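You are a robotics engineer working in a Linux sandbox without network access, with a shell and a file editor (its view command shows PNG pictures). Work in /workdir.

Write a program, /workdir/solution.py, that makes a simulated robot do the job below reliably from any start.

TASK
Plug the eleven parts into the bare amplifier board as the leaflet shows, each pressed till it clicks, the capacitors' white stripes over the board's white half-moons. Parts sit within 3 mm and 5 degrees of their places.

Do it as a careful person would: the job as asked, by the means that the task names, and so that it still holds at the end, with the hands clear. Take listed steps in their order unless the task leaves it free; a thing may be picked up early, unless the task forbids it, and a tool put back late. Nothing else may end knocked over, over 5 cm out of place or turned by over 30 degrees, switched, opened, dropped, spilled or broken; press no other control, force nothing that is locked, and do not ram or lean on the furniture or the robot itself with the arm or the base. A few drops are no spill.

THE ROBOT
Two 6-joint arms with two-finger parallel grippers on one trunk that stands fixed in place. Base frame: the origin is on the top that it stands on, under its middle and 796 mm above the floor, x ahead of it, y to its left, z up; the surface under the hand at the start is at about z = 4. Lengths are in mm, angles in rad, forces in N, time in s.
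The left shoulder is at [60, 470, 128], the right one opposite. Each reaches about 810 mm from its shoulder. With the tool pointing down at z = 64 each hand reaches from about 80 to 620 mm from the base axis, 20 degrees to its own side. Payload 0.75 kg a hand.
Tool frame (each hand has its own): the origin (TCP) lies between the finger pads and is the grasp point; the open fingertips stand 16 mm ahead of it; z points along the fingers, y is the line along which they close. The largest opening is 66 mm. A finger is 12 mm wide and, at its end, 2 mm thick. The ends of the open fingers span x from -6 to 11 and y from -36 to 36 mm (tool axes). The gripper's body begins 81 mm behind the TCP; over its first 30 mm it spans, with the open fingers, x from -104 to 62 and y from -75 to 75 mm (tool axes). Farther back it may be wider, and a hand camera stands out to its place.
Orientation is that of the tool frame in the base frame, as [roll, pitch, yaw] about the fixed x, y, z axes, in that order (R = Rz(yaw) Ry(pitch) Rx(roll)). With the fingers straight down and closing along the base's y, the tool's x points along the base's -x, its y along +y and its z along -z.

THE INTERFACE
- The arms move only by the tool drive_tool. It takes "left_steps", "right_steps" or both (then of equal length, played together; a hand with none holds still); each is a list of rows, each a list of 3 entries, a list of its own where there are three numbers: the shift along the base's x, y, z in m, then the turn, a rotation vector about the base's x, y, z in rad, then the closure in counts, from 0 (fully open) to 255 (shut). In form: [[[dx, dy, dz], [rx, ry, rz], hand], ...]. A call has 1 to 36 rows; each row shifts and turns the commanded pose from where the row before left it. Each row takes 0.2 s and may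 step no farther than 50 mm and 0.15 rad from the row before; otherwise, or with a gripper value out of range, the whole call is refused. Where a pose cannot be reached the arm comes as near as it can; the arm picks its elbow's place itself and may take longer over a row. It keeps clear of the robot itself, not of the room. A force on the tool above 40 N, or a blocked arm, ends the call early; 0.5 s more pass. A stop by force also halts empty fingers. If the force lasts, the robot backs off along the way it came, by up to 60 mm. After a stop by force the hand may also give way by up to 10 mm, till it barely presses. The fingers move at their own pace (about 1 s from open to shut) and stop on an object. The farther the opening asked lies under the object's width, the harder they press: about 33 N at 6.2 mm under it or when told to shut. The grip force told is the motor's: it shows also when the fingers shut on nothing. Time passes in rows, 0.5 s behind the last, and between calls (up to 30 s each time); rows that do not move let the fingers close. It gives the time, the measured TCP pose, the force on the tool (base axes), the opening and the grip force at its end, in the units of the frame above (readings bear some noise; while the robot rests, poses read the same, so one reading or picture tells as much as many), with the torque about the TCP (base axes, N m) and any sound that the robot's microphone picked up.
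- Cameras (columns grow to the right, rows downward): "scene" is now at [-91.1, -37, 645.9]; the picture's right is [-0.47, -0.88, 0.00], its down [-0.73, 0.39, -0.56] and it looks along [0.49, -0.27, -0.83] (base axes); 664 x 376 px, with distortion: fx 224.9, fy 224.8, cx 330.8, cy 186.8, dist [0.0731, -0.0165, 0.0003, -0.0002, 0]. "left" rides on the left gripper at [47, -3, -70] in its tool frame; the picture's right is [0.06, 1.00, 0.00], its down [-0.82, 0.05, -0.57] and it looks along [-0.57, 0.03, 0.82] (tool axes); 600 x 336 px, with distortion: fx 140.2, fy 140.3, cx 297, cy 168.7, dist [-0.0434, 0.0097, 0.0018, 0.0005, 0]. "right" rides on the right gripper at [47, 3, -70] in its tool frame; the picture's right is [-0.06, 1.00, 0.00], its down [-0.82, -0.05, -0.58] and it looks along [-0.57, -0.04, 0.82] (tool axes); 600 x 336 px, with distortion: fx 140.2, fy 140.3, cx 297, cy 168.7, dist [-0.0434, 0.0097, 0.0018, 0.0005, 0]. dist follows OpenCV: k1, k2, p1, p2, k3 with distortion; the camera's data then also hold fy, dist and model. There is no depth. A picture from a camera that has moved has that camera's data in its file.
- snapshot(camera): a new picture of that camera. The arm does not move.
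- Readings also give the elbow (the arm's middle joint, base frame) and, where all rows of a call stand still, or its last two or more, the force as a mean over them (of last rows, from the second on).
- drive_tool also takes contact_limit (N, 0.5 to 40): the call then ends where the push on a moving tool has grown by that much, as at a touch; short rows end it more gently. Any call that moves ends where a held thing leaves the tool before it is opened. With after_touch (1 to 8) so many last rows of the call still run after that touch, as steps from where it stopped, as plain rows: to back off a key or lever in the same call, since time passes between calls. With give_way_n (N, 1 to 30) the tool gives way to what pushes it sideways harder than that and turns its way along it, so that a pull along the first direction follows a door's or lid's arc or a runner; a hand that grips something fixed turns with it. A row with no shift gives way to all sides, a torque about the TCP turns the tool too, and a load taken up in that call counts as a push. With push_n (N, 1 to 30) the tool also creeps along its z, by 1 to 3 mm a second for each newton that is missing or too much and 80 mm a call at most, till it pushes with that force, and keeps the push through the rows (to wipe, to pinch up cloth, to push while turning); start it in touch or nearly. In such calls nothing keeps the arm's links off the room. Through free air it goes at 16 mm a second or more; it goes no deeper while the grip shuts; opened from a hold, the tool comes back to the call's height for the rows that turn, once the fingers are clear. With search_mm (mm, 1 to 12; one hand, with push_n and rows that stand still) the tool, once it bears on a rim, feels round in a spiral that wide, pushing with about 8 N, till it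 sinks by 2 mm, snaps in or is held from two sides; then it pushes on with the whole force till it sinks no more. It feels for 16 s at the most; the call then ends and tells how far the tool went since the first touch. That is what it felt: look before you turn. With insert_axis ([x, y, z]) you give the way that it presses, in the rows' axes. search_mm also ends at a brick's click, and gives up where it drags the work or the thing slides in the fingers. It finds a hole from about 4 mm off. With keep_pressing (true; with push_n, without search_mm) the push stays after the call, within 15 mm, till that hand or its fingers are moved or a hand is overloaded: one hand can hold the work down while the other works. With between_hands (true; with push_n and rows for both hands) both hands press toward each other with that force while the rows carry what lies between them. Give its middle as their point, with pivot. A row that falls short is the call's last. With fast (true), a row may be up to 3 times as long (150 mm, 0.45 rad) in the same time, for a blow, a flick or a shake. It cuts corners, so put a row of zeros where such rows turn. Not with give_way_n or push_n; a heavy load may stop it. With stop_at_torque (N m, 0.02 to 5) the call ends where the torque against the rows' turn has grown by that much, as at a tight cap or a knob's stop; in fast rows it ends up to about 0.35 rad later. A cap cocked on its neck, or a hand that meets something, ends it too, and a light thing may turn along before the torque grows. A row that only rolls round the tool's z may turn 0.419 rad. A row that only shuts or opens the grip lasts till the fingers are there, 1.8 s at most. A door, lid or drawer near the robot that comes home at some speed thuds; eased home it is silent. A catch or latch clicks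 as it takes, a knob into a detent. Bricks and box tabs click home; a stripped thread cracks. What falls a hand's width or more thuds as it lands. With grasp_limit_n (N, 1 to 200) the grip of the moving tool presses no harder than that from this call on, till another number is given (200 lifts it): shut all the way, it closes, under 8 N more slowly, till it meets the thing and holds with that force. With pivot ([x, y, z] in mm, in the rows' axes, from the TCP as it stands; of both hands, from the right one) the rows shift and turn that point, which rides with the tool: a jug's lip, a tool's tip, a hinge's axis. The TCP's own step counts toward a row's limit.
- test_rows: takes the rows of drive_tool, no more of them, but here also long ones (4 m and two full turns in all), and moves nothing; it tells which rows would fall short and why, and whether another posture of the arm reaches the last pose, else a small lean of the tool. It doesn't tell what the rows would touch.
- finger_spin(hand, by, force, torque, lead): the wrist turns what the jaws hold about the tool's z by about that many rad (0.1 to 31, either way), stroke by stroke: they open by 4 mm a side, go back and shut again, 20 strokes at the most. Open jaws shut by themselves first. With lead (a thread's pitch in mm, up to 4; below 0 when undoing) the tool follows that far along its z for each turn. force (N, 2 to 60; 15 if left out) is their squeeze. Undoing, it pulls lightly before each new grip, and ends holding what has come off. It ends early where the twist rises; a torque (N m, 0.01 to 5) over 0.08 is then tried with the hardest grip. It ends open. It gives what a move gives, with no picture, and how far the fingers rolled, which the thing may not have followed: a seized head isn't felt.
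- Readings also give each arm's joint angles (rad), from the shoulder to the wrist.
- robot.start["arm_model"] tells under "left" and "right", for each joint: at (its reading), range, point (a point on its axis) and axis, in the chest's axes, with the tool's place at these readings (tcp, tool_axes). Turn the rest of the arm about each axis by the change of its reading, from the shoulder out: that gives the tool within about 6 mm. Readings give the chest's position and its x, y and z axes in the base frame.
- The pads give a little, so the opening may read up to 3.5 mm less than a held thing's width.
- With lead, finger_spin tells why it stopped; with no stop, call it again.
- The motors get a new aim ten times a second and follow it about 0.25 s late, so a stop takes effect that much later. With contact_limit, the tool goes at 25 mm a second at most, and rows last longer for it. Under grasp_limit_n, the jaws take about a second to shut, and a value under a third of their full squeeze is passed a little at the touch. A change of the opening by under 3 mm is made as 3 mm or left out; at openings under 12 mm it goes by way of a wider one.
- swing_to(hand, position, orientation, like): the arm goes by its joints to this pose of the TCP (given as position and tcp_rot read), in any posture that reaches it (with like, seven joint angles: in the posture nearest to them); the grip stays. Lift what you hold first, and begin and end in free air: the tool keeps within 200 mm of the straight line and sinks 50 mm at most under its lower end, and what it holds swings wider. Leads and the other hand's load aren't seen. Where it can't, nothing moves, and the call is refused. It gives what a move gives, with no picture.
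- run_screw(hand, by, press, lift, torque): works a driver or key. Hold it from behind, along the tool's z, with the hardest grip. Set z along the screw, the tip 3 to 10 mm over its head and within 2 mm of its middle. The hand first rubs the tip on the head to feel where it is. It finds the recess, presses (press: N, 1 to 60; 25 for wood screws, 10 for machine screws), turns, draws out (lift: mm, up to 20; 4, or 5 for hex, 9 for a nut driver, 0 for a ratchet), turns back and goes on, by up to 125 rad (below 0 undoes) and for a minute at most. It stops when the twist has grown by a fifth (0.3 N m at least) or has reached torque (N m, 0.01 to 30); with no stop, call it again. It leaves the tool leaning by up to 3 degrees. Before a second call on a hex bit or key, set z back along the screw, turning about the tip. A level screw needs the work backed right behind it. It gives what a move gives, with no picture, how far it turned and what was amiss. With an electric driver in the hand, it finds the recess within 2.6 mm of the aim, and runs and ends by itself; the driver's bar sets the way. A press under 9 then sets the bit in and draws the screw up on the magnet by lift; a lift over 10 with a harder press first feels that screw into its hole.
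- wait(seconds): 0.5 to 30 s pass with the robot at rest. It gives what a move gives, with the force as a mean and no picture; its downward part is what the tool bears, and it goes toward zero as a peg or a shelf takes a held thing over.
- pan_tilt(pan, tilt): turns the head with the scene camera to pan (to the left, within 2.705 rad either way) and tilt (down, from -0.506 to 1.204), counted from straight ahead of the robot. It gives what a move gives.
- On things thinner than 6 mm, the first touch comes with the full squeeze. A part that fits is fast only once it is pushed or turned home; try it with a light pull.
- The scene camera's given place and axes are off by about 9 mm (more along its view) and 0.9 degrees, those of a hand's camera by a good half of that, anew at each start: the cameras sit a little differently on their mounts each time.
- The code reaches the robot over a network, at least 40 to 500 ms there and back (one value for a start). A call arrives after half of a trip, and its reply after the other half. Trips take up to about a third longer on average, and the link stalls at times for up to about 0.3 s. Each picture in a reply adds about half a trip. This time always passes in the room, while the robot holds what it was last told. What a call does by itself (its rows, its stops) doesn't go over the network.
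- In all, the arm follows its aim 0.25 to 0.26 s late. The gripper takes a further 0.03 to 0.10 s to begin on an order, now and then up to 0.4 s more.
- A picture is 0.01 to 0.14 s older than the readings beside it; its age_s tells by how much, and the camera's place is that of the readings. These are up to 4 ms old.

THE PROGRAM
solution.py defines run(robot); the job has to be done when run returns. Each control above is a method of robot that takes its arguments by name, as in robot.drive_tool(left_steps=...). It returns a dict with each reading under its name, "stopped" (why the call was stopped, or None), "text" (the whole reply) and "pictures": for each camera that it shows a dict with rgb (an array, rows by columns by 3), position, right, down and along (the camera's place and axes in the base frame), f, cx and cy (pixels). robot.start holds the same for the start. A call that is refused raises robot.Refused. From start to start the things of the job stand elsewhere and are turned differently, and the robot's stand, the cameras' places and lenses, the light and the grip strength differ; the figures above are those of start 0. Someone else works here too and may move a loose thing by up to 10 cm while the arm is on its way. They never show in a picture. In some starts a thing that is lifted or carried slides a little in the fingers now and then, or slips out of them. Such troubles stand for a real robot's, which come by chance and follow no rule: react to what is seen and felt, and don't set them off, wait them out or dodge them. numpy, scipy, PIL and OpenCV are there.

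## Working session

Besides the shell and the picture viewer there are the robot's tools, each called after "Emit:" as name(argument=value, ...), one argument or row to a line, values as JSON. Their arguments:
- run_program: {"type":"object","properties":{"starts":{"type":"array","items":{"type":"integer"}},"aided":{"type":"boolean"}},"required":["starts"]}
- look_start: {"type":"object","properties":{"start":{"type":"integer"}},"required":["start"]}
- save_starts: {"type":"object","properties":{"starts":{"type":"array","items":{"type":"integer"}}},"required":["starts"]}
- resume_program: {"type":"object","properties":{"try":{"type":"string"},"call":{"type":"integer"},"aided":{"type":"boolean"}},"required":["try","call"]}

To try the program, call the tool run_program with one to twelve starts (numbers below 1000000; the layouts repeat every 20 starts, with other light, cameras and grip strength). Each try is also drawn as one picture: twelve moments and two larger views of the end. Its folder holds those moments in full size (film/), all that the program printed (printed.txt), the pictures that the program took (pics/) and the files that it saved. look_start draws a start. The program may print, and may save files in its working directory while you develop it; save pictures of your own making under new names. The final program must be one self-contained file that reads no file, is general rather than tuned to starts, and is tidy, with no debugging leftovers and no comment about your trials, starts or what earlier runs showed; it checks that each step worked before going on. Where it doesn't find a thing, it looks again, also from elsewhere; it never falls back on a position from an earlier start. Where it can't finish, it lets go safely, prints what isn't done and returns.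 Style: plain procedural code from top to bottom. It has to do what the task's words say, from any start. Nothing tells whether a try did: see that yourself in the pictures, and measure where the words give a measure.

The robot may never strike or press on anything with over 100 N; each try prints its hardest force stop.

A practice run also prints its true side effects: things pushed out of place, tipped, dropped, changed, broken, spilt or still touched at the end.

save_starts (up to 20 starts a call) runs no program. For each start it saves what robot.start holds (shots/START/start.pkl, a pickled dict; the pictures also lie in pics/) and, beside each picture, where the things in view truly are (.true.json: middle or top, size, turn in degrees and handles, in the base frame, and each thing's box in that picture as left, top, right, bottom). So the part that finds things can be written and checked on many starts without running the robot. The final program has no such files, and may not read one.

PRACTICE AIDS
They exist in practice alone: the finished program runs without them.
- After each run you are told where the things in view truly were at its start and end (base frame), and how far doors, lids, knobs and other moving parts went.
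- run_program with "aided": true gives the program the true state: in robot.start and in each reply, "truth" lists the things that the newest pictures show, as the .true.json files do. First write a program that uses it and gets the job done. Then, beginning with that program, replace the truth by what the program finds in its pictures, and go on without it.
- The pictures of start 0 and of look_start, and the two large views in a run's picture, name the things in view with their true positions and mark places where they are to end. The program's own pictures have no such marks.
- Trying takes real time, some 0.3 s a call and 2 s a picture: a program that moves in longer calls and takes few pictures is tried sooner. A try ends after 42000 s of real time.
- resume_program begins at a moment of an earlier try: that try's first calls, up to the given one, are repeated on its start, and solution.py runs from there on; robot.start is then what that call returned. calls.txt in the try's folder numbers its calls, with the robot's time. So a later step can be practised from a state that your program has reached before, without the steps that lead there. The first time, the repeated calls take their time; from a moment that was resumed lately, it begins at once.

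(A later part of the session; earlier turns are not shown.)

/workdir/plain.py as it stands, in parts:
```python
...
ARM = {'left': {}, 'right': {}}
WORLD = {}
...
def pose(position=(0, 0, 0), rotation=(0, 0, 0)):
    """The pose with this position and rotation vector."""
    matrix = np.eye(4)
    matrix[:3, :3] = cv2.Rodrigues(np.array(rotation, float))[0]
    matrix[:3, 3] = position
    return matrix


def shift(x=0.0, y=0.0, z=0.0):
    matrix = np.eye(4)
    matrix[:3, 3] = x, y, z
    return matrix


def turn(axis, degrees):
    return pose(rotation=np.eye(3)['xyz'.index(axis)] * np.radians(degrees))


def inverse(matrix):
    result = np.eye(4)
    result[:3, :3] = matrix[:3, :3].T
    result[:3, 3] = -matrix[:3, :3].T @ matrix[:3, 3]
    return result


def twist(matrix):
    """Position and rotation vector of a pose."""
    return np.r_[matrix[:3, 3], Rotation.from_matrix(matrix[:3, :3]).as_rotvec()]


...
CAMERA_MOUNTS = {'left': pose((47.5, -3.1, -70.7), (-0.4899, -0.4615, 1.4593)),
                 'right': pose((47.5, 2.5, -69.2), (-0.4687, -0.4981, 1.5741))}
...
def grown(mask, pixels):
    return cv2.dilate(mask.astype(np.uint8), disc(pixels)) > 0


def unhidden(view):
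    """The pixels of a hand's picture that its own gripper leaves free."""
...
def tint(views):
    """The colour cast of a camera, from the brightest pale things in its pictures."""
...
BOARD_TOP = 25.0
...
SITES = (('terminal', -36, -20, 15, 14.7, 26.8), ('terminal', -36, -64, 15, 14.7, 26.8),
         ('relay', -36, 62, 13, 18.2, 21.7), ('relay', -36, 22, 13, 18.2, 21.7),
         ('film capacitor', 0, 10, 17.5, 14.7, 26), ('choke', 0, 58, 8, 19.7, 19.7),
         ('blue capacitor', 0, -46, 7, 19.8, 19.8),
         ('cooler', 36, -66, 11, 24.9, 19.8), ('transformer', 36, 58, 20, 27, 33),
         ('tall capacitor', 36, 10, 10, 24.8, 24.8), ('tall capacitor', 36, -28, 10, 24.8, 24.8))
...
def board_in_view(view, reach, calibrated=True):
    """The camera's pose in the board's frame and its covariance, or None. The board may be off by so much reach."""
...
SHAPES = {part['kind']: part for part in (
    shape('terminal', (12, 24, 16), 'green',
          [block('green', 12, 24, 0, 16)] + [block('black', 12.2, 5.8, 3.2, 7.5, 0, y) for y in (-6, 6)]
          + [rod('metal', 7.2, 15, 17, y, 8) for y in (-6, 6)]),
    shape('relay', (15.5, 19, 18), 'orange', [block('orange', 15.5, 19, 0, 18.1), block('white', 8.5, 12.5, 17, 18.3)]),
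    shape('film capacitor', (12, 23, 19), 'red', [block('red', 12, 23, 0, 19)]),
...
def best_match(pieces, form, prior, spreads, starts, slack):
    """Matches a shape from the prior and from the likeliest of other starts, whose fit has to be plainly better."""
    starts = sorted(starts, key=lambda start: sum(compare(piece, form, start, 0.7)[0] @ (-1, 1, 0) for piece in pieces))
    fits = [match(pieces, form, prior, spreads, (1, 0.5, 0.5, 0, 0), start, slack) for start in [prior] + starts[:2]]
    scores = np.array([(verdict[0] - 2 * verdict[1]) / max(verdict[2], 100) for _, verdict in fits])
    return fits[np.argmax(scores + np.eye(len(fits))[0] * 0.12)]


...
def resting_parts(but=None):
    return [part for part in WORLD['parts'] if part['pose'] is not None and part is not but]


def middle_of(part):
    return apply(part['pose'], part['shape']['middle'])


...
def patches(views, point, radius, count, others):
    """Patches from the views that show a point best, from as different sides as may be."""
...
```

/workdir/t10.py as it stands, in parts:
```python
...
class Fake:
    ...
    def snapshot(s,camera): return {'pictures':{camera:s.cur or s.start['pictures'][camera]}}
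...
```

View /workdir/runs/026_start243/film.png

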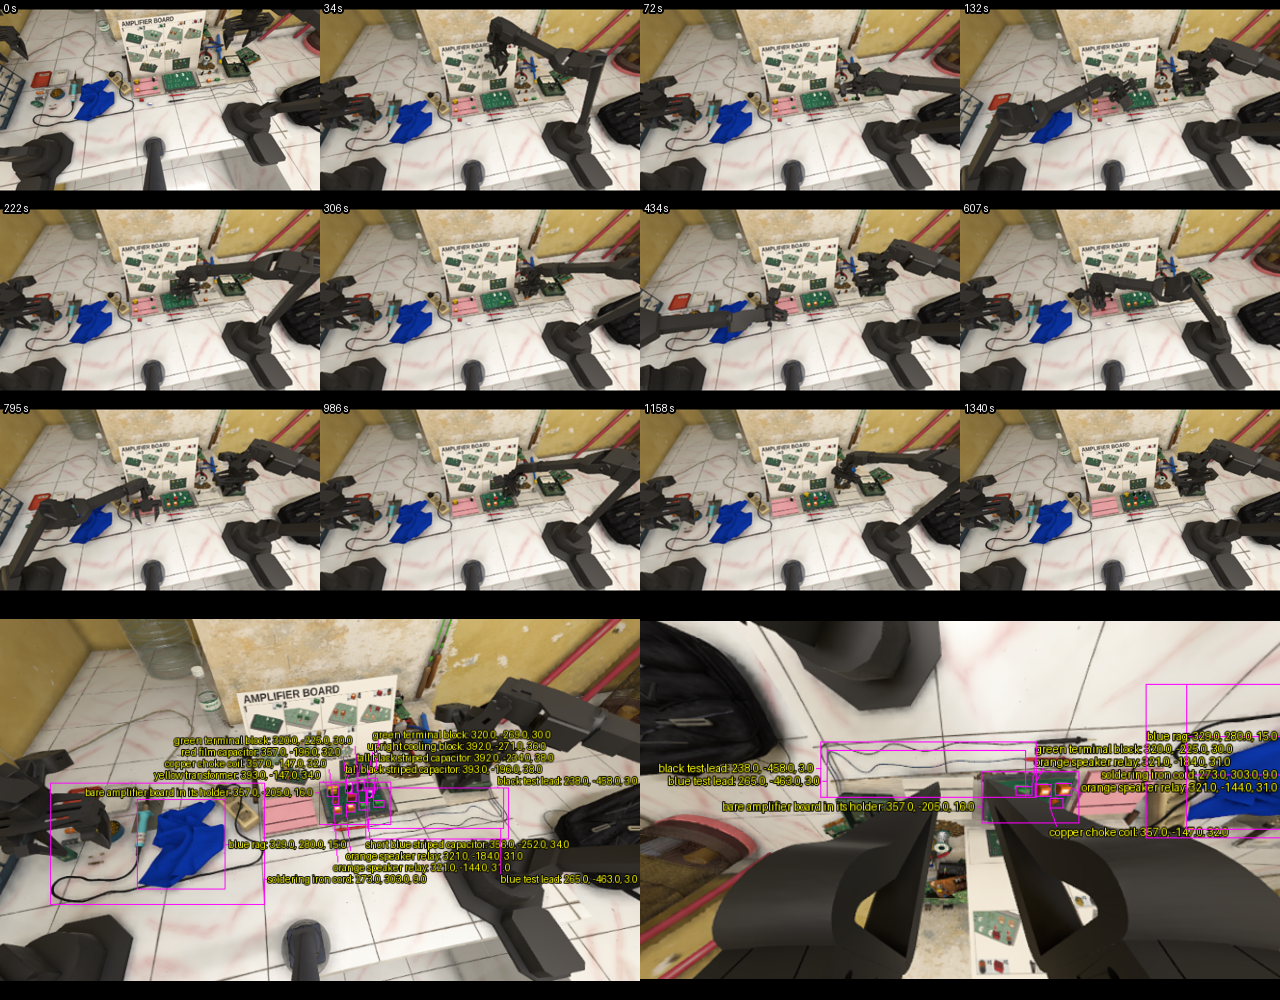

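```bash
cd /workdir && grep -n "^def " solution.py | awk -F'[ (]' '{printf "%s%s ", $1, $2}'; echo; grep -n "def lean_of" -A48 solution.py; grep -n "def straighten" -A48 solution.py; cat v13.py; cat runs/026_start243/pics/598_right.json
```

```text
20:defpose 28:defshift 34:defturn 38:definverse 45:deftwist 50:defnudge 54:defapply 58:defblend 63:defheading 67:defunit 71:defcorners 75:deffit 103:defshoulder 107:defforward 120:defbackward 138:defloads 147:defsag 152:defmounting 156:deftool_pose 163:defjoints_for 170:defreachable 186:deffinger_section 191:deffinger_points 201:defbody_points 217:deflisten 224:defread 233:defswing 246:deftake_note 255:defdrive 284:defplay 288:defmotor_aim 293:deffollow 306:defline 314:deflower 327:defbear 345:defset_opening 357:defcells 361:defraise_map 368:defheadroom 376:defdisc 380:defwidened 384:defhand_points 393:defroute 415:deftravel 427:defover 434:defrise 439:defparking_pose 443:defpark 454:defproject 467:defpixel_rays 479:defcover 492:defgrown 496:defunhidden 509:defplace_view 519:deftint 529:deflook 540:defsample 548:defplane 553:defaimed 567:deffind_edges 579:defcalibrate_eye 622:defboard_print 646:defgreenness 651:defspot_board 670:defpull_of 695:defalign_board 740:defboard_in_view 765:defattitude 769:defsolve_arms 793:defstandpoint 803:defcalibrate_hand 830:deffind_board 853:defprism 863:defblock 868:defarc 872:defrod 877:defcan 883:defshape 923:defpatch 943:defcast 969:defmaterials 974:defpalette 983:defribbing 992:defcompare 1048:defmatch 1076:defbest_match 1094:deffixtures 1098:defresting_parts 1102:defmiddle_of 1106:deflies_on 1110:deffloor_under 1119:defparts_mask 1129:deflayers 1142:deftypical 1148:defmosaic 1152:defpatches 1173:deffind_stand 1192:defunlikeness 1200:deflikeness 1210:defpeaks 1216:defcoloured_spots 1229:defblocked_spots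 1241:deflying_attitudes 1248:deflaid 1254:defupright 1258:defspreads_at 1265:defcolour_match 1279:defsweep 1294:defguesses 1314:defrecognise 1326:defmerit 1337:defdifference 1344:defadopt 1353:defsearch 1386:deffind_leaflet 1403:defmap_points 1407:defbench_map 1430:deftrim_clutter 1436:defheight_map 1456:defcall_up 1463:defsurvey 1474:defnearer_hand 1478:deflook_from 1496:defexamine 1516:definspect 1532:defrested 1538:defrefit 1559:defmove_fixture 1565:deftrack_board 1585:deflocate_board 1597:deftrack_stand 1622:deftake_stock 1637:deflook_round 1661:defroll_of 1666:defgrasps 1688:defclearance_maps 1693:defcrowding 1709:defawkwardness 1717:defratings 1730:defplace_pose 1737:defboard_places 1742:defslot_places 1750:defside_attitudes 1756:defgroove_places 1765:deftable_spots 1775:deftable_places 1785:defplan 1819:defdestination 1833:defholding 1837:defroomy_opening 1844:defclamped 1859:defstripe_turn 1867:defmeasure_grip 1899:defsettle 1915:defapproach 1933:defpick 1961:defshove 1990:defmake_room 2013:deflet_go 2023:defset_aside 2037:deftool_at 2041:defclearance 2046:defcheck_aim 2055:defhover 2059:defpush 2066:defpoke 2077:defchances 2084:deftouch_off 2109:defanchored 2119:defwork_in 2138:defwind_in 2149:deffeel_in 2183:defpress 2199:defcentre 2206:defput 2238:defpress_on_top 2271:deflean_of 2288:defmeasure_lean 2297:defstraighten 2314:defstart_up 2329:defexplore 2349:defchoose 2359:defdeliver 2373:deffill 2404:defpress_again 2412:defopen_sites 2417:deffree_hands 2426:defrun 
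2271:def lean_of(part, view):
2272-    """The angle, in degrees, by which a plugged part leans in a picture, or None."""
2273-    form, found = part['shape'], view and board_in_view(view, 12)
2274-    if found is None:
2275-        return None
2276-    view = dict(view, camera=WORLD['board'] @ found[0])
2277-    pieces = patches([view], middle_of(part), np.linalg.norm(form['size']) / 2 + 10, 1, resting_parts(part))
2278-    if not pieces:
2279-        return None
2280-    height = form['middle'][2]
2281-    spreads = np.r_[np.diag((0.3, 0.3, 0.3, 0.002, 0.002, 0.02)),
2282-                    np.array([(0, -height, 0, 1, 0, 0), (height, 0, 0, 0, 1, 0)]) * 0.07]
2283-    starts = [part['pose'] @ turn(axis, angle) for axis in 'xy' for angle in (-6, 6)]
2284-    fitted = best_match(pieces, form, part['pose'], spreads, starts, 0.2)[0]
2285-    return np.degrees(np.hypot(*twist(inverse(part['pose']) @ fitted)[3:5]))
2286-
2287-
2288-def measure_lean(part):
2289-    """How far a plugged part leans, seen from over it or else from a side; infinity where no picture tells."""
2290-    lean = lean_of(part, look('right'))
2291-    for direction in ((-1, 0, 1.3), (0, -1, 1.3)):
2292-        if lean is None:
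2293-            lean = lean_of(part, look_from('right', middle_of(part), np.array(direction)))
2294-    return np.inf if lean is None else lean
2295-
2296-
2297-def straighten(part):
2298-    """Presses on a round part while it leans, since its latch also takes it at a slant."""
2299-    part['lean'] = measure_lean(part)
2300-    for _ in range(2):
2301-        if part['lean'] > 2.7 and part['fast']:
2302-            press_on_top(part, PRESS_FORCES[:3])
2303-            part['lean'] = measure_lean(part) if part['fast'] else 0.0
2304-
2305-
2306-# ---------------------------------------------------------------- the job
2307-
2308-# The parts that are easiest to make out come first, so that they are not taken for others.
2309-KINDS = ('terminal', 'terminal', 'relay', 'relay', 'transformer', 'film capacitor', 'choke', 'blue capacitor',
2310-         'tall capacitor', 'tall capacitor', 'cooler')
2311-TRIES = 12
2312-
2313-
2314-def start_up(robot):
2315-    """Parks both arms out of the scene camera's way."""
2316-    WORLD.clear()
2317-    WORLD.update(robot=robot, stands=[], snaps=0, pops=0, rounds=0, stale=False, shoves=[])
2318-    WORLD['parts'] = [{'shape': SHAPES[kind], 'pose': None, 'site': None, 'fast': False, 'straight': True,
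2319-                       'inspected': False, 'failed': [], 'visited': [], 'lean': 0.0} for kind in KINDS]
2297:def straighten(part):
2298-    """Presses on a round part while it leans, since its latch also takes it at a slant."""
2299-    part['lean'] = measure_lean(part)
2300-    for _ in range(2):
2301-        if part['lean'] > 2.7 and part['fast']:
2302-            press_on_top(part, PRESS_FORCES[:3])
2303-            part['lean'] = measure_lean(part) if part['fast'] else 0.0
2304-
2305-
2306-# ---------------------------------------------------------------- the job
2307-
2308-# The parts that are easiest to make out come first, so that they are not taken for others.
2309-KINDS = ('terminal', 'terminal', 'relay', 'relay', 'transformer', 'film capacitor', 'choke', 'blue capacitor',
2310-         'tall capacitor', 'tall capacitor', 'cooler')
2311-TRIES = 12
2312-
2313-
2314-def start_up(robot):
2315-    """Parks both arms out of the scene camera's way."""
2316-    WORLD.clear()
2317-    WORLD.update(robot=robot, stands=[], snaps=0, pops=0, rounds=0, stale=False, shoves=[])
2318-    WORLD['parts'] = [{'shape': SHAPES[kind], 'pose': None, 'site': None, 'fast': False, 'straight': True,
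2319-                       'inspected': False, 'failed': [], 'visited': [], 'lean': 0.0} for kind in KINDS]
2320-    for hand in HANDS:
2321-        ARM[hand] = {'errors': np.zeros(len(ARM_ERRORS)), 'eye': CAMERA_MOUNTS[hand], 'tint': np.ones(3, np.float32),
2322-                     'closure': 0, 'held': None, 'sides': np.zeros(6), 'drift': DRIFT_LIMIT}
2323-    read(robot.start)
2324-    for hand in HANDS:
2325-        ARM[hand]['aim'] = ARM[hand]['joints'].copy()
2326-        swing(hand, backward(hand, parking_pose(hand)))
2327-
2328-
2329-def explore():
2330-    """Calibrates the arms and finds everything on the bench; tells whether that worked."""
2331-    rough = WORLD['board'] = WORLD['bench'] = find_board()
2332-    if rough is None:
2333-        return False
2334-    sightings, views = [], []
2335-    for hand in ('right', 'left'):
2336-        WORLD['leaflet'] = WORLD['bench'] @ shift(LEAFLET_FOOT - 10, 0, MAT_TOP)
2337-        WORLD['heights'] = bench_map([])
2338-        call_up(hand)
2339-        taken = calibrate_hand(hand, sightings, rough)
2340-        if taken is None:
2341-            return False
2342-        taken += survey(hand)
2343-        ARM[hand]['tint'] = tint(taken)
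2344-        views += taken
2345-    take_stock([place_view(view) for view in views])
import pickle,glob,sys,numpy as np
for d in sorted(glob.glob('runs/%s_start*'%sys.argv[1])):
    last={}; heard=[]; i=0
    with open(d+'/log.pkl','rb') as f:
        while True:
            try: n,k,o=pickle.load(f)
            except Exception: break
            i+=1
            if o.get('heard') and 'snap' not in str(o['heard']): heard.append((i,str(o['heard'])[:20]))
            if 'left the tool' in str(o.get('stopped')): heard.append((i,'left'))
            tr=o.get('truth')
            if tr:
                T=tr if isinstance(tr,list) else tr['things']
                for t in T:
                    if 'bare amp' in t['name']: b=np.array(t['centre'])
                for t in T:
                    if any(w in t['name'] for w in ('capacitor','choke','relay','terminal','cooling','transformer')):
                        c=np.array(t['centre'])-b
                        if abs(c[0])<50 and abs(c[1])<80 and c[2]<24.5: last[(t['name'].split()[1],round(c[0]/36),round(c[1]/38))]=(t['tilt'],c[2])
    print(d[5:],[(k[0],v) for k,v in last.items() if v[0]>1],heard)
{"position": [387.1, -281.7, 153.6], "right": [-0.9895, 0.1331, 0.0564], "down": [0.1399, 0.7836, 0.6052], "along": [0.0363, 0.6068, -0.794], "f": 140.2, "cx": 297.0, "cy": 168.7, "fy": 140.3, "dist": [-0.0434, 0.0097, 0.0018, 0.0005, 0], "model": "radial", "age_s": 0.025}
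```

```bash
cd /workdir && grep -n -i "snap\|click\|pop\|thud" runs/026_start243/calls.txt | cut -c1-160 | head -30; head -5 runs/026_start243/calls.txt | cut -c1-200; ls runs/026_start243/pics/*.png | xargs -n1 basename | tr '\n' ' '
```

```text
4:4 5.5 s snapshot
7:7 12.0 s snapshot
9:9 14.8 s snapshot
11:11 18.6 s snapshot
13:13 23.3 s snapshot
15:15 29.4 s snapshot
17:17 33.8 s snapshot
20:20 40.9 s snapshot
22:22 47.0 s snapshot
24:24 52.9 s snapshot
26:26 58.0 s snapshot
28:28 65.3 s snapshot
30:30 69.2 s snapshot
33:33 73.9 s snapshot
35:35 78.3 s snapshot
37:37 85.4 s snapshot
41:41 97.2 s snapshot
43:43 100.0 s snapshot
45:45 105.3 s snapshot
47:47 109.7 s snapshot
49:49 114.7 s snapshot
51:51 121.7 s snapshot
54:54 127.5 s snapshot
56:56 132.8 s snapshot
58:58 140.0 s snapshot
60:60 144.0 s snapshot
62:62 147.4 s snapshot
64:64 150.9 s snapshot
67:67 157.0 s snapshot
69:69 160.6 s snapshot
1 1.8 s swing_to
2 3.4 s swing_to
3 5.0 s pan_tilt
4 5.5 s snapshot
5 9.7 s drive_tool
000_left.png 000_right.png 000_scene.png 004_scene.png 008_right.png 010_right.png 013_right.png 015_right.png 019_right.png 021_right.png 026_right.png 029_right.png 032_right.png 034_right.png 038_right.png 040_right.png 044_right.png 047_right.png 050_right.png 056_left.png 058_left.png 061_left.png 063_left.png 066_left.png 069_left.png 072_left.png 075_left.png 078_left.png 080_left.png 083_left.png 085_left.png 089_left.png 091_left.png 096_right.png 098_right.png 103_right.png 106_right.png 111_right.png 124_right.png 126_right.png 131_right.png 133_right.png 139_right.png 150_right.png 152_right.png 156_right.png 159_right.png 163_right.png 182_right.png 184_right.png 189_right.png 191_right.png 196_right.png 215_left.png 219_left.png 223_right.png 225_right.png 230_right.png 233_right.png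 243_right.png 247_right.png 249_right.png 252_right.png 256_right.png 258_right.png 262_right.png 265_right.png 270_right.png 277_right.png 282_right.png 284_right.png 288_right.png 290_right.png 294_right.png 313_right.png 315_right.png 320_right.png 322_right.png 326_right.png 344_right.png 356_right.png 361_left.png 363_left.png 365_left.png 369_left.png 373_right.png 375_right.png 379_right.png 382_right.png 390_right.png 393_right.png 395_right.png 398_right.png 401_right.png 403_right.png 407_right.png 410_right.png 415_right.png 422_right.png 426_right.png 428_right.png 432_right.png 434_right.png 439_right.png 459_right.png 467_right.png 471_right.png 473_right.png 477_right.png 479_right.png 483_right.png 496_right.png 498_right.png 502_right.png 504_right.png 508_right.png 521_right.png 523_right.png 527_right.png 529_right.png 533_right.png 541_right.png 545_right.png 547_right.png 553_right.png 555_right.png 560_right.png 577_right.png 580_right.png 584_right.png 598_right.png 
```

```bash
cd /workdir && sed -n 488,548p solution.py; sed -n 608,762p solution.py; sed -n 1090,1104p solution.py; sed -n 2359,2445p solution.py; ls *.py | tr '\n' ' '
```

```text
        cv2.fillPoly(mask, [np.round(pixels * 8).astype(np.int32)], 1, shift=3)
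    return mask > 0


def grown(mask, pixels):
    return cv2.dilate(mask.astype(np.uint8), disc(pixels)) > 0


def unhidden(view):
    """The pixels of a hand's picture that its own gripper leaves free."""
    hidden = pixel_rays(view)[..., 1] > 1.05
    hidden[[0, -1]] = hidden[:, [0, -1]] = True
    for side in (1, -1):
        sections = [finger_section(section, view['opening'], side) for section in FINGER]
        for near, far in zip(sections, sections[1:]):
            hidden = hidden | cover(view, np.r_[near, far], ARM[view['hand']]['eye'])
        tip = project(view, sections[1][0], ARM[view['hand']]['eye']).astype(int)
        hidden[tip[1]:, slice(tip[0] + 25, None) if side > 0 else slice(0, max(tip[0] - 25, 0))] = True
    return ~grown(hidden, 2)


def place_view(view):
    """Works out where a hand's picture was taken from, by the present calibration."""
    view['tool'] = tool_pose(view['hand'], view['joints'])
    view['camera'] = view['tool'] @ ARM[view['hand']]['eye']
    view['free'] = unhidden(view)
    hue = ARM[view['hand']]['tint']
    view['white'] = hue * np.percentile((view['rgb'][view['free']][::7] / hue).min(1), 85).astype(np.float32)
    return view


def tint(views):
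    """The colour cast of a camera, from the brightest pale things in its pictures."""
    casts = []
    for view in views:
        pixels = view['rgb'][view['free'] & (view['rgb'].max(2) < 253)][::7]
        white = np.median(pixels[pixels.min(1) >= np.percentile(pixels.min(1), 75)], 0)
        casts.append(white / white[1])
    return np.median(casts, 0).astype(np.float32)


def look(name):
    """Takes a picture with a hand's camera or the scene camera."""
    picture = listen(WORLD['robot'].snapshot(camera=name))['pictures'][name]
    view = {key: picture[key] for key in ('rgb', 'f', 'fy', 'cx', 'cy', 'dist')}
    if name in HANDS:
        return place_view(dict(view, hand=name, joints=ARM[name]['joints'].copy(), opening=ARM[name]['opening']))
    axes = Rotation.from_matrix(np.c_[picture['right'], picture['down'], picture['along']])
    return dict(view, hand=None, camera=pose(picture['position'], axes.as_rotvec()),
                free=np.ones(picture['rgb'].shape[:2], bool))


def sample(view, points, image=None):
    """The colours at a grid of points, and which of these points the view shows."""
    pixels = project(view, points).astype(np.float32)
    colours = cv2.remap(view['rgb'] if image is None else image, pixels[..., 0], pixels[..., 1], cv2.INTER_LINEAR)
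    shown = cv2.remap(view['free'].astype(np.uint8), pixels[..., 0], pixels[..., 1], cv2.INTER_NEAREST) > 0
    return colours.astype(np.float32), shown


def plane(frame, xs, ys):
# The board's frame lies in the middle of its top, with x toward the leaflet and y to the left.
BOARD_TOP = 25.0
BOARD_SIZE = (54.8, 84.5)
# Kind of part, the middle of its place, the distance of its two holes, and the printed outline's size along x and y.
SITES = (('terminal', -36, -20, 15, 14.7, 26.8), ('terminal', -36, -64, 15, 14.7, 26.8),
         ('relay', -36, 62, 13, 18.2, 21.7), ('relay', -36, 22, 13, 18.2, 21.7),
         ('film capacitor', 0, 10, 17.5, 14.7, 26), ('choke', 0, 58, 8, 19.7, 19.7),
         ('blue capacitor', 0, -46, 7, 19.8, 19.8),
         ('cooler', 36, -66, 11, 24.9, 19.8), ('transformer', 36, 58, 20, 27, 33),
         ('tall capacitor', 36, 10, 10, 24.8, 24.8), ('tall capacitor', 36, -28, 10, 24.8, 24.8))
STRIPED = ('blue capacitor', 'tall capacitor')
PRINT_CELL = 0.2


def board_print():
    """Maps of the board's whiteness, of what is near its print, and of its face; x within 60 and y within 90 mm."""
    xs, ys = np.meshgrid(np.arange(-60, 60.01, PRINT_CELL), np.arange(-90, 90.01, PRINT_CELL), indexing='ij')
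    white = np.zeros(xs.shape)

    def inside(distance):
        return np.clip(0.5 - distance / PRINT_CELL, 0, 1)

    for kind, x, y, spacing, depth, width in SITES:
        dx, dy = xs - x, ys - y
        rim = np.hypot(dx, dy) - width / 2 if depth == width else np.maximum(abs(dx) - depth / 2, abs(dy) - width / 2)
        white = np.maximum(white, inside(abs(rim) - 0.35))
        if kind in STRIPED:
            white = np.maximum(white, inside(np.maximum(rim, dy)))
        for radius, level in ((2.9, 0.6), (1.6, -0.15)):
            white += (level - white) * inside(np.hypot(dx, abs(dy) - spacing / 2) - radius)
    face = inside(np.maximum(abs(xs) - BOARD_SIZE[0], abs(ys) - BOARD_SIZE[1]))
    near = cv2.dilate(1.0 * (white > 0.2), np.ones((33, 33)))
    return cv2.GaussianBlur(np.dstack([white, near, face]).astype(np.float32), (0, 0), 1.2)


BOARD_PRINT = board_print()


def greenness(colours):
    red, green, blue = np.moveaxis(colours, -1, 0)
    return np.clip((green - np.maximum(red, 0.85 * blue)) / (green + 10) * 8 - 1, -1, 1)


def spot_board(view, guess, reach, angles, scales, step):
    """The board's pose near a guess, from its green face; also the picture's scale and the match, up to 1."""
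    xs, ys = np.arange(-reach - 70, reach + 70.1, step), np.arange(-reach - 100, reach + 100.1, step)
    colours, shown = sample(view, plane(guess, xs, ys))
    seen = (greenness(colours) * shown).astype(np.float32)
    white = cv2.GaussianBlur(BOARD_PRINT[..., 0], (0, 0), step / PRINT_CELL / 2)
    best = -1e9, guess, 1.0
    for angle, scale in itertools.product(angles, scales):
        grid = plane(turn('z', -angle), np.arange(-70, 70.1, step), np.arange(-100, 100.1, step)) / scale
        face = 1 - 3 * map_coordinates(white, np.moveaxis(grid[..., :2] + (60, 90), -1, 0) / PRINT_CELL, order=1)
        beyond = np.maximum(abs(grid[..., 0]) - BOARD_SIZE[0], abs(grid[..., 1]) - BOARD_SIZE[1])
        model = np.where(beyond < 0, np.maximum(face, -1), -1.0 * (beyond < 10)).astype(np.float32)
        scores = cv2.matchTemplate(seen, model, cv2.TM_CCORR) / np.sqrt(np.abs(model).sum() * 23000 / step**2)
        _, score, _, (column, row) = cv2.minMaxLoc(scores)
        if score > best[0]:
            best = score, guess @ shift(row * step - reach, column * step - reach) @ turn('z', angle), scale
    return best[1], best[2], best[0]


def pull_of(model, image, mask, blur, hits, flow, bias):
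    """What it tells of a camera's pose that a picture should look like a model, where flow() gives the pixels' motion.

    Gives the information matrix, the small move that the picture asks for, and how alike the two are.
    """
    if blur:
        share = cv2.GaussianBlur(mask.astype(np.float32), (0, 0), blur) + 1e-6
        model, image = (cv2.GaussianBlur(layer * mask, (0, 0), blur) / share for layer in (model, image))
    if mask.sum() < 100 or model[mask].std() < 0.05:
        return np.zeros((6, 6)), np.zeros(6), 0.0
    points, slope = hits[mask].astype(float), np.stack(np.gradient(model)[::-1], -1)[mask]
    lighting = [model[mask], np.ones(len(points)), points[:, 0] / 50, points[:, 1] / 80]
    terms = np.r_[lighting, -(flow(points) * slope).sum(2)]
    weights = np.ones(len(points))
    for _ in range(3):
        normal = (terms * weights) @ terms.T + np.diag([1e-6] * 4 + [1e-3] * 3 + [10] * 3)
        solution = np.linalg.solve(normal, (terms * weights) @ image[mask])
        misfit = image[mask] - solution @ terms
        weights = 1 / (1 + (misfit / (4 * np.median(abs(misfit)) + 0.02)) ** 2)
    gain, moments = max(solution[0], 0.35), np.cov(model[mask], image[mask], aweights=weights**0.5)
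    spread = np.linalg.inv(normal)[4:, 4:] * ((3.5 * misfit.std() + 0.01) / gain) ** 2
    information = np.linalg.inv(spread + np.diag([1] * 3 + [1e-4] * 3) * bias**2)
    return information, solution[4:] / gain, moments[0, 1] / np.sqrt(moments[0, 0] * moments[1, 1])


def align_board(view, camera, usable, blurs, spreads):
    """Refines a camera's pose in the board's frame on the print and the edge. Gives it with its covariance, or None.

    The spreads tell how far the board may lie from where that pose has it.
    """
    def hits_of(rays):
        directions = rays @ camera[:3, :3].T.astype(np.float32)
        return (camera[:3, 3] - directions * camera[2, 3] / np.minimum(directions[..., 2:], -1e-3)).astype(np.float32)

    def flow(points):
        pixels = project(view, points, camera)
        return np.array([(project(view, points, camera @ nudge(step)) - pixels) / step.max() for step in steps])

    colours, start, steps = view['rgb'] / view['white'], camera, np.diag([0.1] * 3 + [1e-3] * 3)
    red, green, blue = np.moveaxis(cv2.GaussianBlur(colours, (0, 0), 1.0), -1, 0)
    plain = ((green > 1.3 * red) | (np.minimum(red, blue) > 0.42)).astype(np.uint8)
    plain = ~grown(cv2.morphologyEx(plain, cv2.MORPH_CLOSE, np.ones((7, 7), np.uint8)) == 0, 2)
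    usable = usable & ~grown((np.maximum(red - green, blue - green) > 0.15), 2)
    on_holder = np.all(abs(hits_of(pixel_rays(view))[..., :2]) < (70, 100), -1)
    left, top, width, height = cv2.boundingRect((on_holder & usable).astype(np.uint8))
    if width * height < 900:
        return None
    window = np.s_[top:top + height, left:left + width]
    rays, usable, plain = pixel_rays(view)[window], usable[window], plain[window]
    red, green, _ = np.moveaxis(colours[window], -1, 0)
    for blur in blurs:
        hits = hits_of(rays)
        beyond = (abs(hits[..., :2]) - BOARD_SIZE).max(-1)
        fine = cv2.resize((hits[..., :2] + np.float32([60, 90])) / np.float32(PRINT_CELL), None, fx=3, fy=3)
        model = cv2.remap(BOARD_PRINT, fine[..., 1], fine[..., 0], cv2.INTER_LINEAR)
        model = cv2.resize(model, (width, height), interpolation=cv2.INTER_AREA)
        whiteness, near, face = np.moveaxis(cv2.GaussianBlur(model, (0, 0), 0.8), -1, 0)
        pulls = [pull_of(whiteness, red, usable & plain & (near > 0.5) & (beyond < -2), blur, hits, flow, 0.05),
                 pull_of(face, 3 * (green - red), usable & (abs(beyond) < 4), blur, hits, flow, 0.3)]
        pulls = [pull for pull in pulls if pull[2] > (0.2 if blur else 0.6)]
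        if not pulls:
            return None
        strays = np.array([twist(camera @ nudge(step) @ inverse(camera)) / step.max() / spreads for step in steps])
        normal = strays @ strays.T + sum(information for information, _, _ in pulls)
        strayed = twist(camera @ inverse(start)) / spreads
        asked = sum(information @ move for information, move, _ in pulls) - strays @ strayed
        camera = camera @ nudge(np.linalg.solve(normal, asked))
    return (camera, np.linalg.inv(normal)) if max(pull[2] for pull in pulls) > 0.75 else None


def board_in_view(view, reach, calibrated=True):
    """The camera's pose in the board's frame and its covariance, or None. The board may be off by so much reach."""
    usable = view['free'] & ~parts_mask(view)
    camera = inverse(WORLD['board']) @ view['camera']
    spreads = np.array([4, 4, 0.8, 0.004, 0.004, 0.04] if calibrated else [30, 30, 30, 0.3, 0.3, 0.3])
    found = align_board(view, camera, usable, (3, 2, 1.5, 1, 0.5, 0, 0), spreads) if reach < 20 else None
    if found is None and reach > 4:
        scales = [1.0] if calibrated else (0.9, 0.95, 1, 1.05, 1.1)
        spotted, scale, _ = spot_board(dict(view, free=usable), WORLD['board'], reach, (-8, -4, 0, 4, 8), scales, 2.0)
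        camera = inverse(spotted) @ view['camera']
        camera[:3, 3] /= scale
        found = align_board(view, camera, usable, (4, 3, 2, 2, 1.5, 1, 0.5, 0, 0), spreads)
    return found


# ---------------------------------------------------------------- calibrating the arms on the board

# Yaw, pitch and roll of the hands, from straight down, for the pictures of the board.
CALIBRATION_ATTITUDES = {'right': ((0, -10, 0), (-10, -5, 28), (-40, 8, 0), (-85, -5, -10), (10, -30, -15), (50, 0, 0),
                                   (95, -30, 0), (150, 0, -25)),
                         'left': ((-50, -35, 0), (-10, -10, -30), (25, -5, -35), (-85, -35, 0), (-130, -15, 30),
                                  (-170, 0, 35))}
BOARD_ERRORS = np.array([15, 15, 1.5, 0.04])
STAND_TOP = -9.2
ARM_FOOT = 125.0  # the radius of each arm's dark foot


def fixtures():
    return [{'shape': HOLDER, 'pose': WORLD['board']}] + WORLD['stands']


def resting_parts(but=None):
    return [part for part in WORLD['parts'] if part['pose'] is not None and part is not but]


def middle_of(part):
    return apply(part['pose'], part['shape']['middle'])

def deliver(hand, places):
    """Puts the held part down at the best place that will take it."""
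    part = ARM[hand]['held']
    measure_grip(hand, look(hand))
    for _ in range(4):
        place = destination(hand, part, places)
        if place is None or put(hand, place) or not holding(hand):
            break
        for other in places:
            other['remaining'] += 0.6 * (np.linalg.norm(place_pose(other)[:3, 3] - place_pose(place)[:3, 3]) < 10)
    if holding(hand):
        set_aside(hand)


def fill(site):
    """Plugs a part into a site; tells whether it clicked in."""
    searches = 0
    for _ in range(TRIES):
        if WORLD['stale']:
            look_round()
        part, way = choose(site)
        if part is not None and (way['cramped'] or len(part['failed']) > 1) and make_room(part):
            continue
        for _ in range(4):
            if part is not None and way['cramped'] and np.isinf(way['cost']):
                trim_clutter(middle_of(part))
                way = plan(part, site)
        if part is None or np.isinf(way['cost']):
            searches += 1
            if searches > 3:
                break
            WORLD['stale'] = True
            continue
        if pick(part, way['hand'], way['grasp'], way['width']):
            deliver(way['hand'], way['places'])
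            if part['site'] == site:
                part['fast'] = part['fast'] or press_on_top(part)
                if part['fast'] and part['shape']['round']:
                    straighten(part)
                if part['fast']:
                    return True
                part.update(site=None, sure=False)
    return False


def press_again():
    """Presses the plugged parts, the latest first, while one that was heard to come out has not clicked again."""
    plugged = sorted((part for part in WORLD['parts'] if part['fast']), key=lambda part: -part['site'])
    for part in plugged:
        if WORLD['snaps'] - WORLD['pops'] < sum(other['fast'] for other in plugged):
            press_on_top(part)


def open_sites():
    filled = [part['site'] for part in WORLD['parts'] if part['fast']]
    return [site for site in range(len(SITES)) if site not in filled]


def free_hands():
    """Lays down what the hands hold and takes them up into free air."""
    for hand in HANDS:
        rise(hand)
        if holding(hand):
            set_aside(hand)
    WORLD['stale'] = True


def run(robot):
    start_up(robot)
    if not explore():
        print('Not done: the board was not made out, so no part is plugged in.')
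        return
    for _ in range(2):
        for site in open_sites():
            try:
                fill(site)
                press_again()
            except (robot.Refused, ArithmeticError, LookupError, TypeError, ValueError, cv2.error) as trouble:
                print('Broke off at a', SITES[site][0], '-', trouble)
                free_hands()
    for hand in HANDS:
        park(hand)
    if open_sites():
        print('Not done. Not plugged in:', ', '.join(SITES[site][0] for site in open_sites()))
    for part in WORLD['parts']:
        if part['fast'] and part['lean'] > 5:
            print('Not done: a', part['shape']['kind'], 'is plugged in, but was not seen to stand straight.')
a1.py b1.py b2.py b3.py b4.py b5.py b6.py b7.py b8.py brd.py chk.py crop.py devlog.py ds.py dv.py e1.py e2.py e3.py e4.py ed.py exp1.py exp10.py exp2.py exp3.py exp4.py exp5.py exp6.py exp7.py exp8.py exp9.py exp_head.py g1.py g2.py g3.py g4.py g5.py g6.py g7.py j1.py j2.py j3.py j4.py k1.py k2.py k3.py k4.py kin.py m1.py m2.py m3.py m4.py mk_cases.py mkres.py mover.py p1.py p10.py p11.py p12.py p13.py p14.py p15.py p16.py p17.py p18.py p19.py p2.py p20.py p21.py p22.py p23.py p24.py p3.py p4.py p5.py p6.py p7.py p8.py p9.py plain.py plain_old.py plain_pre.py q1.py q10.py q11.py q2.py q3.py q4.py q5.py q6.py q7.py q8.py q9.py r1.py r2.py r3.py r4.py r5.py res.py solution.py st.py t1.py t10.py t11.py t12.py t13.py t14.py t15.py t16.py t17.py t18.py t19.py t2.py t20.py t21.py t22.py t23.py t24.py t25.py t26.py t3.py t4.py t5.py t6.py t7.py t8.py t9.py u1.py u10.py u11.py u12.py u13.py u14.py u15.py u16.py u17.py u18.py u19.py u2.py u20.py u21.py u22.py u23.py u24.py u3.py u4.py u5.py u6.py u7.py u8.py u9.py v1.py v10.py v11.py v12.py v13.py v2.py v3.py v4.py v5.py v6.py v7.py v8.py v9.py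 
```

```bash
cd /workdir && sed -n 1110,1128p solution.py; sed -n 905,922p solution.py; cat > w1.py <<'EOF'
import sys,glob,json,re,numpy as np
from PIL import Image
from plain import *
BOARDS={240:(357,-105,0),241:(357,-105,0),242:(357,-105,0),243:(357,-205,0),244:(357,-105,0),245:(357,-105,0),246:(357,-105,0),247:(357,-155,0),248:(357,-205,0),249:(357,-105,0),250:(359,-111,-1),251:(359,-96,-2)}
def load(f):
    j=json.load(open(f[:-3]+'json')); rgb=np.array(Image.open(f).convert('RGB'))
    v={k:j[k] for k in ('f','fy','cx','cy','dist')}; v['rgb']=rgb; v['hand']='right'
    ax=Rotation.from_matrix(np.c_[j['right'],j['down'],j['along']])
    v['camera']=pose(j['position'],ax.as_rotvec())
    best=None; dark=(rgb.max(2)<90)*2.0-1
    for o in range(10,68,3):
        v['opening']=o; m=~unhidden(v); s=dark[m].sum()
        if best is None or s>best[0]: best=(s,o)
    v['opening']=best[1]; v['free']=~grown(~unhidden(v),6)
    return v
for s in map(int,sys.argv[2:]):
    d='runs/%s_start%d'%(sys.argv[1],s); x,y,a=BOARDS[s]
    WORLD.clear(); WORLD.update(stands=[],board=shift(x,y,BOARD_TOP)@turn('z',a)); WORLD['bench']=WORLD['board']
    ARM['right']={'eye':CAMERA_MOUNTS['right'],'tint':np.ones(3,np.float32),'held':None}
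    WORLD['parts']=[{'shape':SHAPES[k],'pose':WORLD['board']@shift(px,py,0),'site':i,'fast':True} for i,(k,px,py,*_) in enumerate(SITES)]
    fs=sorted(glob.glob(d+'/pics/*_right.png'))
    views=[load(f) for f in fs[-14:]]
    hue=tint(views)
    res={6:[],9:[],10:[]}
    for f,v in zip(fs[-14:],views):
        v['white']=hue*np.percentile((v['rgb'][v['free']][::7]/hue).min(1),85).astype(np.float32)
        cam=inverse(WORLD['board'])@v['camera']
        if np.hypot(*cam[:2,3])>130 or cam[2,3]>200: continue
        found=board_in_view(v,40,False)
        if found is None: continue
        v['camera']=WORLD['board']@found[0]
        for i in res:
            if i==10 and f!=fs[-1]: continue
            part=WORLD['parts'][i]; form=part['shape']
            pieces=patches([v],middle_of(part),np.linalg.norm(form['size'])/2+10,1,resting_parts(part))
            if not pieces: continue
            h=form['middle'][2]
            spreads=np.r_[np.diag((0.3,0.3,0.3,0.002,0.002,0.02)),np.array([(0,-h,0,1,0,0),(h,0,0,0,1,0)])*0.07]
            r=best_match(pieces,form,part['pose'],spreads,[part['pose']@turn(ax,an) for ax in 'xy' for an in (-6,6)],0.2)
            t=np.degrees(twist(inverse(part['pose'])@r[0])[3:5])
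            res[i].append('%s:%.1f(%.1f)'%(f.split('/')[-1][:3],np.hypot(*t),r[1]))
    print(s)
    for i in res: print('   ',SITES[i][0],i,' '.join(res[i]))
EOF
timeout 550 python w1.py 026 243 240
```

```text
def floor_under(points):
    """The height of the table, the mat, the stands or the board under points."""
    on_mat = apply(inverse(WORLD['bench']), points)[..., 0] > MAT_FRONT
    level = WORLD['bench'][2, 3] + np.where(on_mat, MAT_TOP, TABLE_TOP)
    for fixture in fixtures():
        level = np.where(lies_on(fixture, points), fixture['pose'][2, 3], level)
    return level


def parts_mask(view):
    """The pixels that the known parts cover."""
    mask = np.zeros(view['free'].shape, bool)
    for part in WORLD['parts']:
        placed = view['tool'] @ part['in hand'] if part is ARM[view['hand']]['held'] else part['pose']
        if placed is not None:
            mask |= cover(view, apply(placed, part['shape']['hull']))
    return grown(mask, 3)


    shape('cooler', (22, 17, 28), 'metal',
          [block('gap', 20.4, 7, 0, 27, 0, y) for y in (-4.5, 4.5)] + [block('white', 20.4, 3.4, 0, 28)]
          + [block('white', 1.6, 17, 0, 28, x) for x in np.linspace(-10.2, 10.2, 6)]),
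    shape('transformer', (24, 30, 24), 'yellow',
          [block('black', 24.3, 27.5, 0, 4), block('black', 12.6, 29.6, 1, 23.4), block('yellow', 8.7, 30, 7.6, 23.6),
           block('yellow', 24, 20, 3, 21.4)]))}

# A stand's frame lies in the middle of its top. Its two slots run along y.
SLOTS = (-30, 30)
STAND_SIZE = (58, 75)
STANDS = {colour: {'kind': 'stand', 'middle': np.zeros(3), 'hull': corners((-58, 58), (-75, 75), (-12, 0)),
                   'solids': [block(colour, depth, 150, -12, 0, x) for depth, x in ((26, -45), (56, 0), (26, 45))]
                   + [block('black', 4, 150, -12, -0.1, x) for x in SLOTS]} for colour in ('pink', 'white')}
HOLDER = {'hull': corners((-61, 61), (-96, 96), (-21, 0)), 'solids': [block('black', 122, 192, -21, 0)]}


# ---------------------------------------------------------------- matching shapes to pictures
Traceback (most recent call last):
  File "/workdir/w1.py", line 41, in <module>
    res[i].append('%s:%.1f(%.1f)'%(f.split('/')[-1][:3],np.hypot(*t),r[1]))
                  ~~~~~~~~~~~~~~~^~~~~~~~~~~~~~~~~~~~~~~~~~~~~~~~~~~~~~~~~
TypeError: only length-1 arrays can be converted to Python scalars
```

```bash
cd /workdir && sed -n 1076,1090p solution.py; sed -i "s/np.hypot(\*t),r\[1\]))/np.hypot(*t),[q for q in r if np.ndim(q)==0][0]))/" w1.py; sed -i "s/'%s:%.1f(%.1f)'/'%s:%.1f(%.0f)'/" w1.py; timeout 550 python w1.py 026 243 240
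```

```text
def best_match(pieces, form, prior, spreads, starts, slack):
    """Matches a shape from the prior and from the likeliest of other starts, whose fit has to be plainly better."""
    starts = sorted(starts, key=lambda start: sum(compare(piece, form, start, 0.7)[0] @ (-1, 1, 0) for piece in pieces))
    fits = [match(pieces, form, prior, spreads, (1, 0.5, 0.5, 0, 0), start, slack) for start in [prior] + starts[:2]]
    scores = np.array([(verdict[0] - 2 * verdict[1]) / max(verdict[2], 100) for _, verdict in fits])
    return fits[np.argmax(scores + np.eye(len(fits))[0] * 0.12)]


# ---------------------------------------------------------------- finding the stands and the parts

# In the bench's frame, which is where the board lies at first.
TABLE_TOP = -25.6
MAT_TOP = -21.6
MAT_FRONT = -72.0
STAND_TOP = -9.2Traceback (most recent call last):
  File "/workdir/w1.py", line 41, in <module>
    res[i].append('%s:%.1f(%.0f)'%(f.split('/')[-1][:3],np.hypot(*t),[q for q in r if np.ndim(q)==0][0]))
                                                                     ~~~~~~~~~~~~~~~~~~~~~~~~~~~~~~~^^^
IndexError: list index out of range
```

```bash
cd /workdir && sed -i "s/\[q for q in r if np.ndim(q)==0\]\[0\]/(r[1][0]-2*r[1][1])\/max(r[1][2],100)/; s/(%.0f)/(%.1f)/" w1.py; timeout 570 python w1.py 026 240 241 242 243 244 245 246 247 248 249 250 251
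```

```text
240
    blue capacitor 6 550:8.1(-3.8) 556:6.9(-4.2) 577:4.7(2.3) 587:5.4(2.2)
    tall capacitor 9 474:15.1(-4.6)
    tall capacitor 10 587:4.5(1.2)
241
    blue capacitor 6 476:1.6(1.7) 481:1.7(1.3) 492:1.5(1.8)
    tall capacitor 9 374:9.1(-4.7) 428:7.1(-2.6) 433:8.8(-0.8)
    tall capacitor 10 492:2.5(1.5)
242
    blue capacitor 6 474:2.5(1.7) 478:11.1(-2.6) 488:9.3(1.5)
    tall capacitor 9 
    tall capacitor 10 488:7.1(0.8)
243
    blue capacitor 6 533:8.2(0.1) 555:1.5(2.3) 560:4.6(1.3) 577:1.0(2.3) 580:2.0(-0.2) 584:7.5(1.6) 598:0.4(2.1)
    tall capacitor 9 
    tall capacitor 10 598:2.3(0.9)
244
    blue capacitor 6 607:1.3(1.9) 611:0.6(1.7) 629:1.0(1.8) 633:1.0(2.0) 645:0.6(1.8)
    tall capacitor 9 629:0.7(0.5)
    tall capacitor 10 645:1.2(1.4)
245
    blue capacitor 6 434:1.8(2.7) 445:1.2(2.4) 486:0.6(2.0) 490:0.4(1.7) 501:0.5(2.2) 505:0.3(2.4) 516:8.4(-2.4)
    tall capacitor 9 
    tall capacitor 10 
246
    blue capacitor 6 491:1.8(1.4) 495:1.2(1.4) 509:1.3(1.4)
    tall capacitor 9 411:14.4(-4.3) 415:9.7(-4.9) 464:6.0(-3.2) 469:1.8(-0.8) 509:2.2(0.9)
    tall capacitor 10 509:1.8(1.0)
247
    blue capacitor 6 516:3.8(2.1) 521:1.7(2.0) 530:2.7(2.2) 542:1.4(1.4) 547:3.7(0.7) 556:1.1(1.6)
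    tall capacitor 9 492:5.6(-4.8) 530:1.7(1.4)
    tall capacitor 10 556:1.4(1.3)
248
    blue capacitor 6 596:1.8(2.4) 610:1.9(2.7) 614:2.6(1.9) 626:5.9(0.8) 642:2.7(2.0) 654:0.5(2.4) 672:10.8(1.7)
    tall capacitor 9 610:3.3(1.7) 614:6.3(1.1) 626:5.0(1.1) 642:0.3(1.0)
    tall capacitor 10 672:8.0(1.9)
249
    blue capacitor 6 574:1.4(1.9) 579:1.7(1.4) 589:8.0(2.0)
    tall capacitor 9 501:15.1(-4.2) 505:8.0(-4.7) 589:7.6(-3.7)
    tall capacitor 10 589:3.0(-0.0)
250
    blue capacitor 6 617:1.2(1.4) 622:4.5(-4.2) 642:5.7(-2.5) 653:5.1(-2.3)
    tall capacitor 9 589:2.0(-0.6)
    tall capacitor 10 
251
    blue capacitor 6 691:1.4(1.4) 695:3.4(1.2) 709:10.0(-0.7) 713:4.5(2.1) 725:6.1(1.9)
    tall capacitor 9 
    tall capacitor 10 725:3.8(1.1)
```

```bash
cd /workdir && cp plain.py final_026.py && cmp final_026.py runs/026_start243/solution.py && echo identical; cat > probe.py <<'EOF'
def run(robot):
    reply = robot.snapshot(camera='scene')
    truth = reply.get('truth')
    things = truth if isinstance(truth, list) else truth['things']
    for thing in things:
        if any(word in thing['name'] for word in ('capacitor', 'choke', 'relay', 'terminal', 'cooling', 'transformer', 'bare')):
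            print(thing['name'], thing['centre'], 'tilt', thing.get('tilt'))
EOF
cp probe.py solution.py; for s in 240 242 243 248 251; do tail -1 runs/026_start$s/calls.txt; done
```

```text
identical
536 1248.1 s swing_to
441 946.7 s swing_to
544 1339.8 s swing_to
619 1362.7 s swing_to
666 1660.4 s swing_to
```

Emit:
resume_program(
  try="026_start243",
  call=544,
  aided=true,
)

```text
start 243: the program ran to its end; ended at 1341 s after 1 calls; force stops 0; side effects: none; picture: runs/027_start243/film.png
truly, at the start (base frame, mm): bare amplifier board in its holder middle [357.0, -205.0, 16.0], turned -90.0 degrees; yellow transformer middle [387.0, 45.0, 25.0], turned -90.0 degrees; tall black striped capacitor middle [380.0, -350.0, 29.0], turned 89.0 degrees; tall black striped capacitor middle [387.0, -55.0, 29.0], turned -90.0 degrees; upright cooling block middle [379.0, -450.0, 27.0], turned -91.0 degrees; copper choke coil middle [379.0, -400.0, 23.0], turned -91.0 degrees; red film capacitor middle [269.0, 32.0, 13.0], turned -99.0 degrees; short blue striped capacitor middle [239.0, -8.0, 7.0], turned 82.0 degrees; orange speaker relay middle [327.0, 45.0, 22.0], turned -90.0 degrees; orange speaker relay middle [320.0, -373.0, 22.0], turned -91.0 degrees; green terminal block middle [327.0, -55.0, 21.0], turned -90.0 degrees; green terminal block middle [319.0, -425.0, 21.0], turned -91.0 degrees; teal soldering iron middle [419.0, 400.0, 19.0], turned 0.0 degrees; white slotted parts stand middle [349.0, -400.0, 10.0], turned -91.0 degrees; soldering iron rest top [425.0, 400.0, 3.0], turned -90.0 degrees; blue test lead middle [265.0, -463.0, 3.0]
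truly, at the end (base frame, mm): bare amplifier board in its holder middle [357.0, -205.0, 16.0], turned -90.0 degrees; yellow transformer middle [393.0, -147.0, 34.0], turned -90.0 degrees; tall black striped capacitor middle [393.0, -196.0, 38.0], turned -90.0 degrees; tall black striped capacitor middle [392.0, -234.0, 38.0], turned -90.0 degrees; upright cooling block middle [392.0, -271.0, 36.0], turned 90.0 degrees; copper choke coil middle [357.0, -147.0, 32.0], turned -89.0 degrees; red film capacitor middle [357.0, -196.0, 32.0], turned 90.0 degrees; short blue striped capacitor middle [356.0, -252.0, 34.0], turned -90.0 degrees; orange speaker relay middle [321.0, -184.0, 31.0], turned 90.0 degrees; orange speaker relay middle [321.0, -144.0, 31.0], turned -90.0 degrees; green terminal block middle [320.0, -269.0, 30.0], turned -90.0 degrees; green terminal block middle [320.0, -225.0, 30.0], turned -91.0 degrees; soldering iron cord middle [273.0, 303.0, 9.0]; black test lead middle [238.0, -458.0, 3.0]; blue rag middle [329.0, 280.0, 15.0], its own corners [[360.0, 342.0, 1.0], [445.0, 224.0, 21.0], [342.0, 255.0, 38.0], [226.0, 386.0, 4.0]], 27% lying open; blue test lead middle [265.0, -463.0, 3.0]
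truly, parts that move: multimeter range dial turns from -120 (shut) to 80 (open) degrees: 0 at the start, 0 to 0 on the way, 0 at the end
bare amplifier board in its holder [357.0, -205.0, 16.0] tilt 0
yellow transformer [393.0, -147.0, 34.0] tilt 0
tall black striped capacitor [393.0, -196.0, 38.0] tilt 0
tall black striped capacitor [392.0, -234.0, 38.0] tilt 0
upright cooling block [392.0, -271.0, 36.0] tilt 0
copper choke coil [357.0, -147.0, 32.0] tilt 0
red film capacitor [357.0, -196.0, 32.0] tilt 1
short blue striped capacitor [356.0, -252.0, 34.0] tilt 0
orange speaker relay [321.0, -184.0, 31.0] tilt 1
orange speaker relay [321.0, -144.0, 31.0] tilt 0
green terminal block [320.0, -269.0, 30.0] tilt 0
green terminal block [320.0, -225.0, 30.0] tilt 0
```

```bash
cd /workdir; ls -d runs/027* && cat runs/027*/printed.txt
```

```text
runs/027_start243
bare amplifier board in its holder [357.0, -205.0, 16.0] tilt 0
yellow transformer [393.0, -147.0, 34.0] tilt 0
tall black striped capacitor [393.0, -196.0, 38.0] tilt 0
tall black striped capacitor [392.0, -234.0, 38.0] tilt 0
upright cooling block [392.0, -271.0, 36.0] tilt 0
copper choke coil [357.0, -147.0, 32.0] tilt 0
red film capacitor [357.0, -196.0, 32.0] tilt 1
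short blue striped capacitor [356.0, -252.0, 34.0] tilt 0
orange speaker relay [321.0, -184.0, 31.0] tilt 1
orange speaker relay [321.0, -144.0, 31.0] tilt 0
green terminal block [320.0, -269.0, 30.0] tilt 0
green terminal block [320.0, -225.0, 30.0] tilt 0
```

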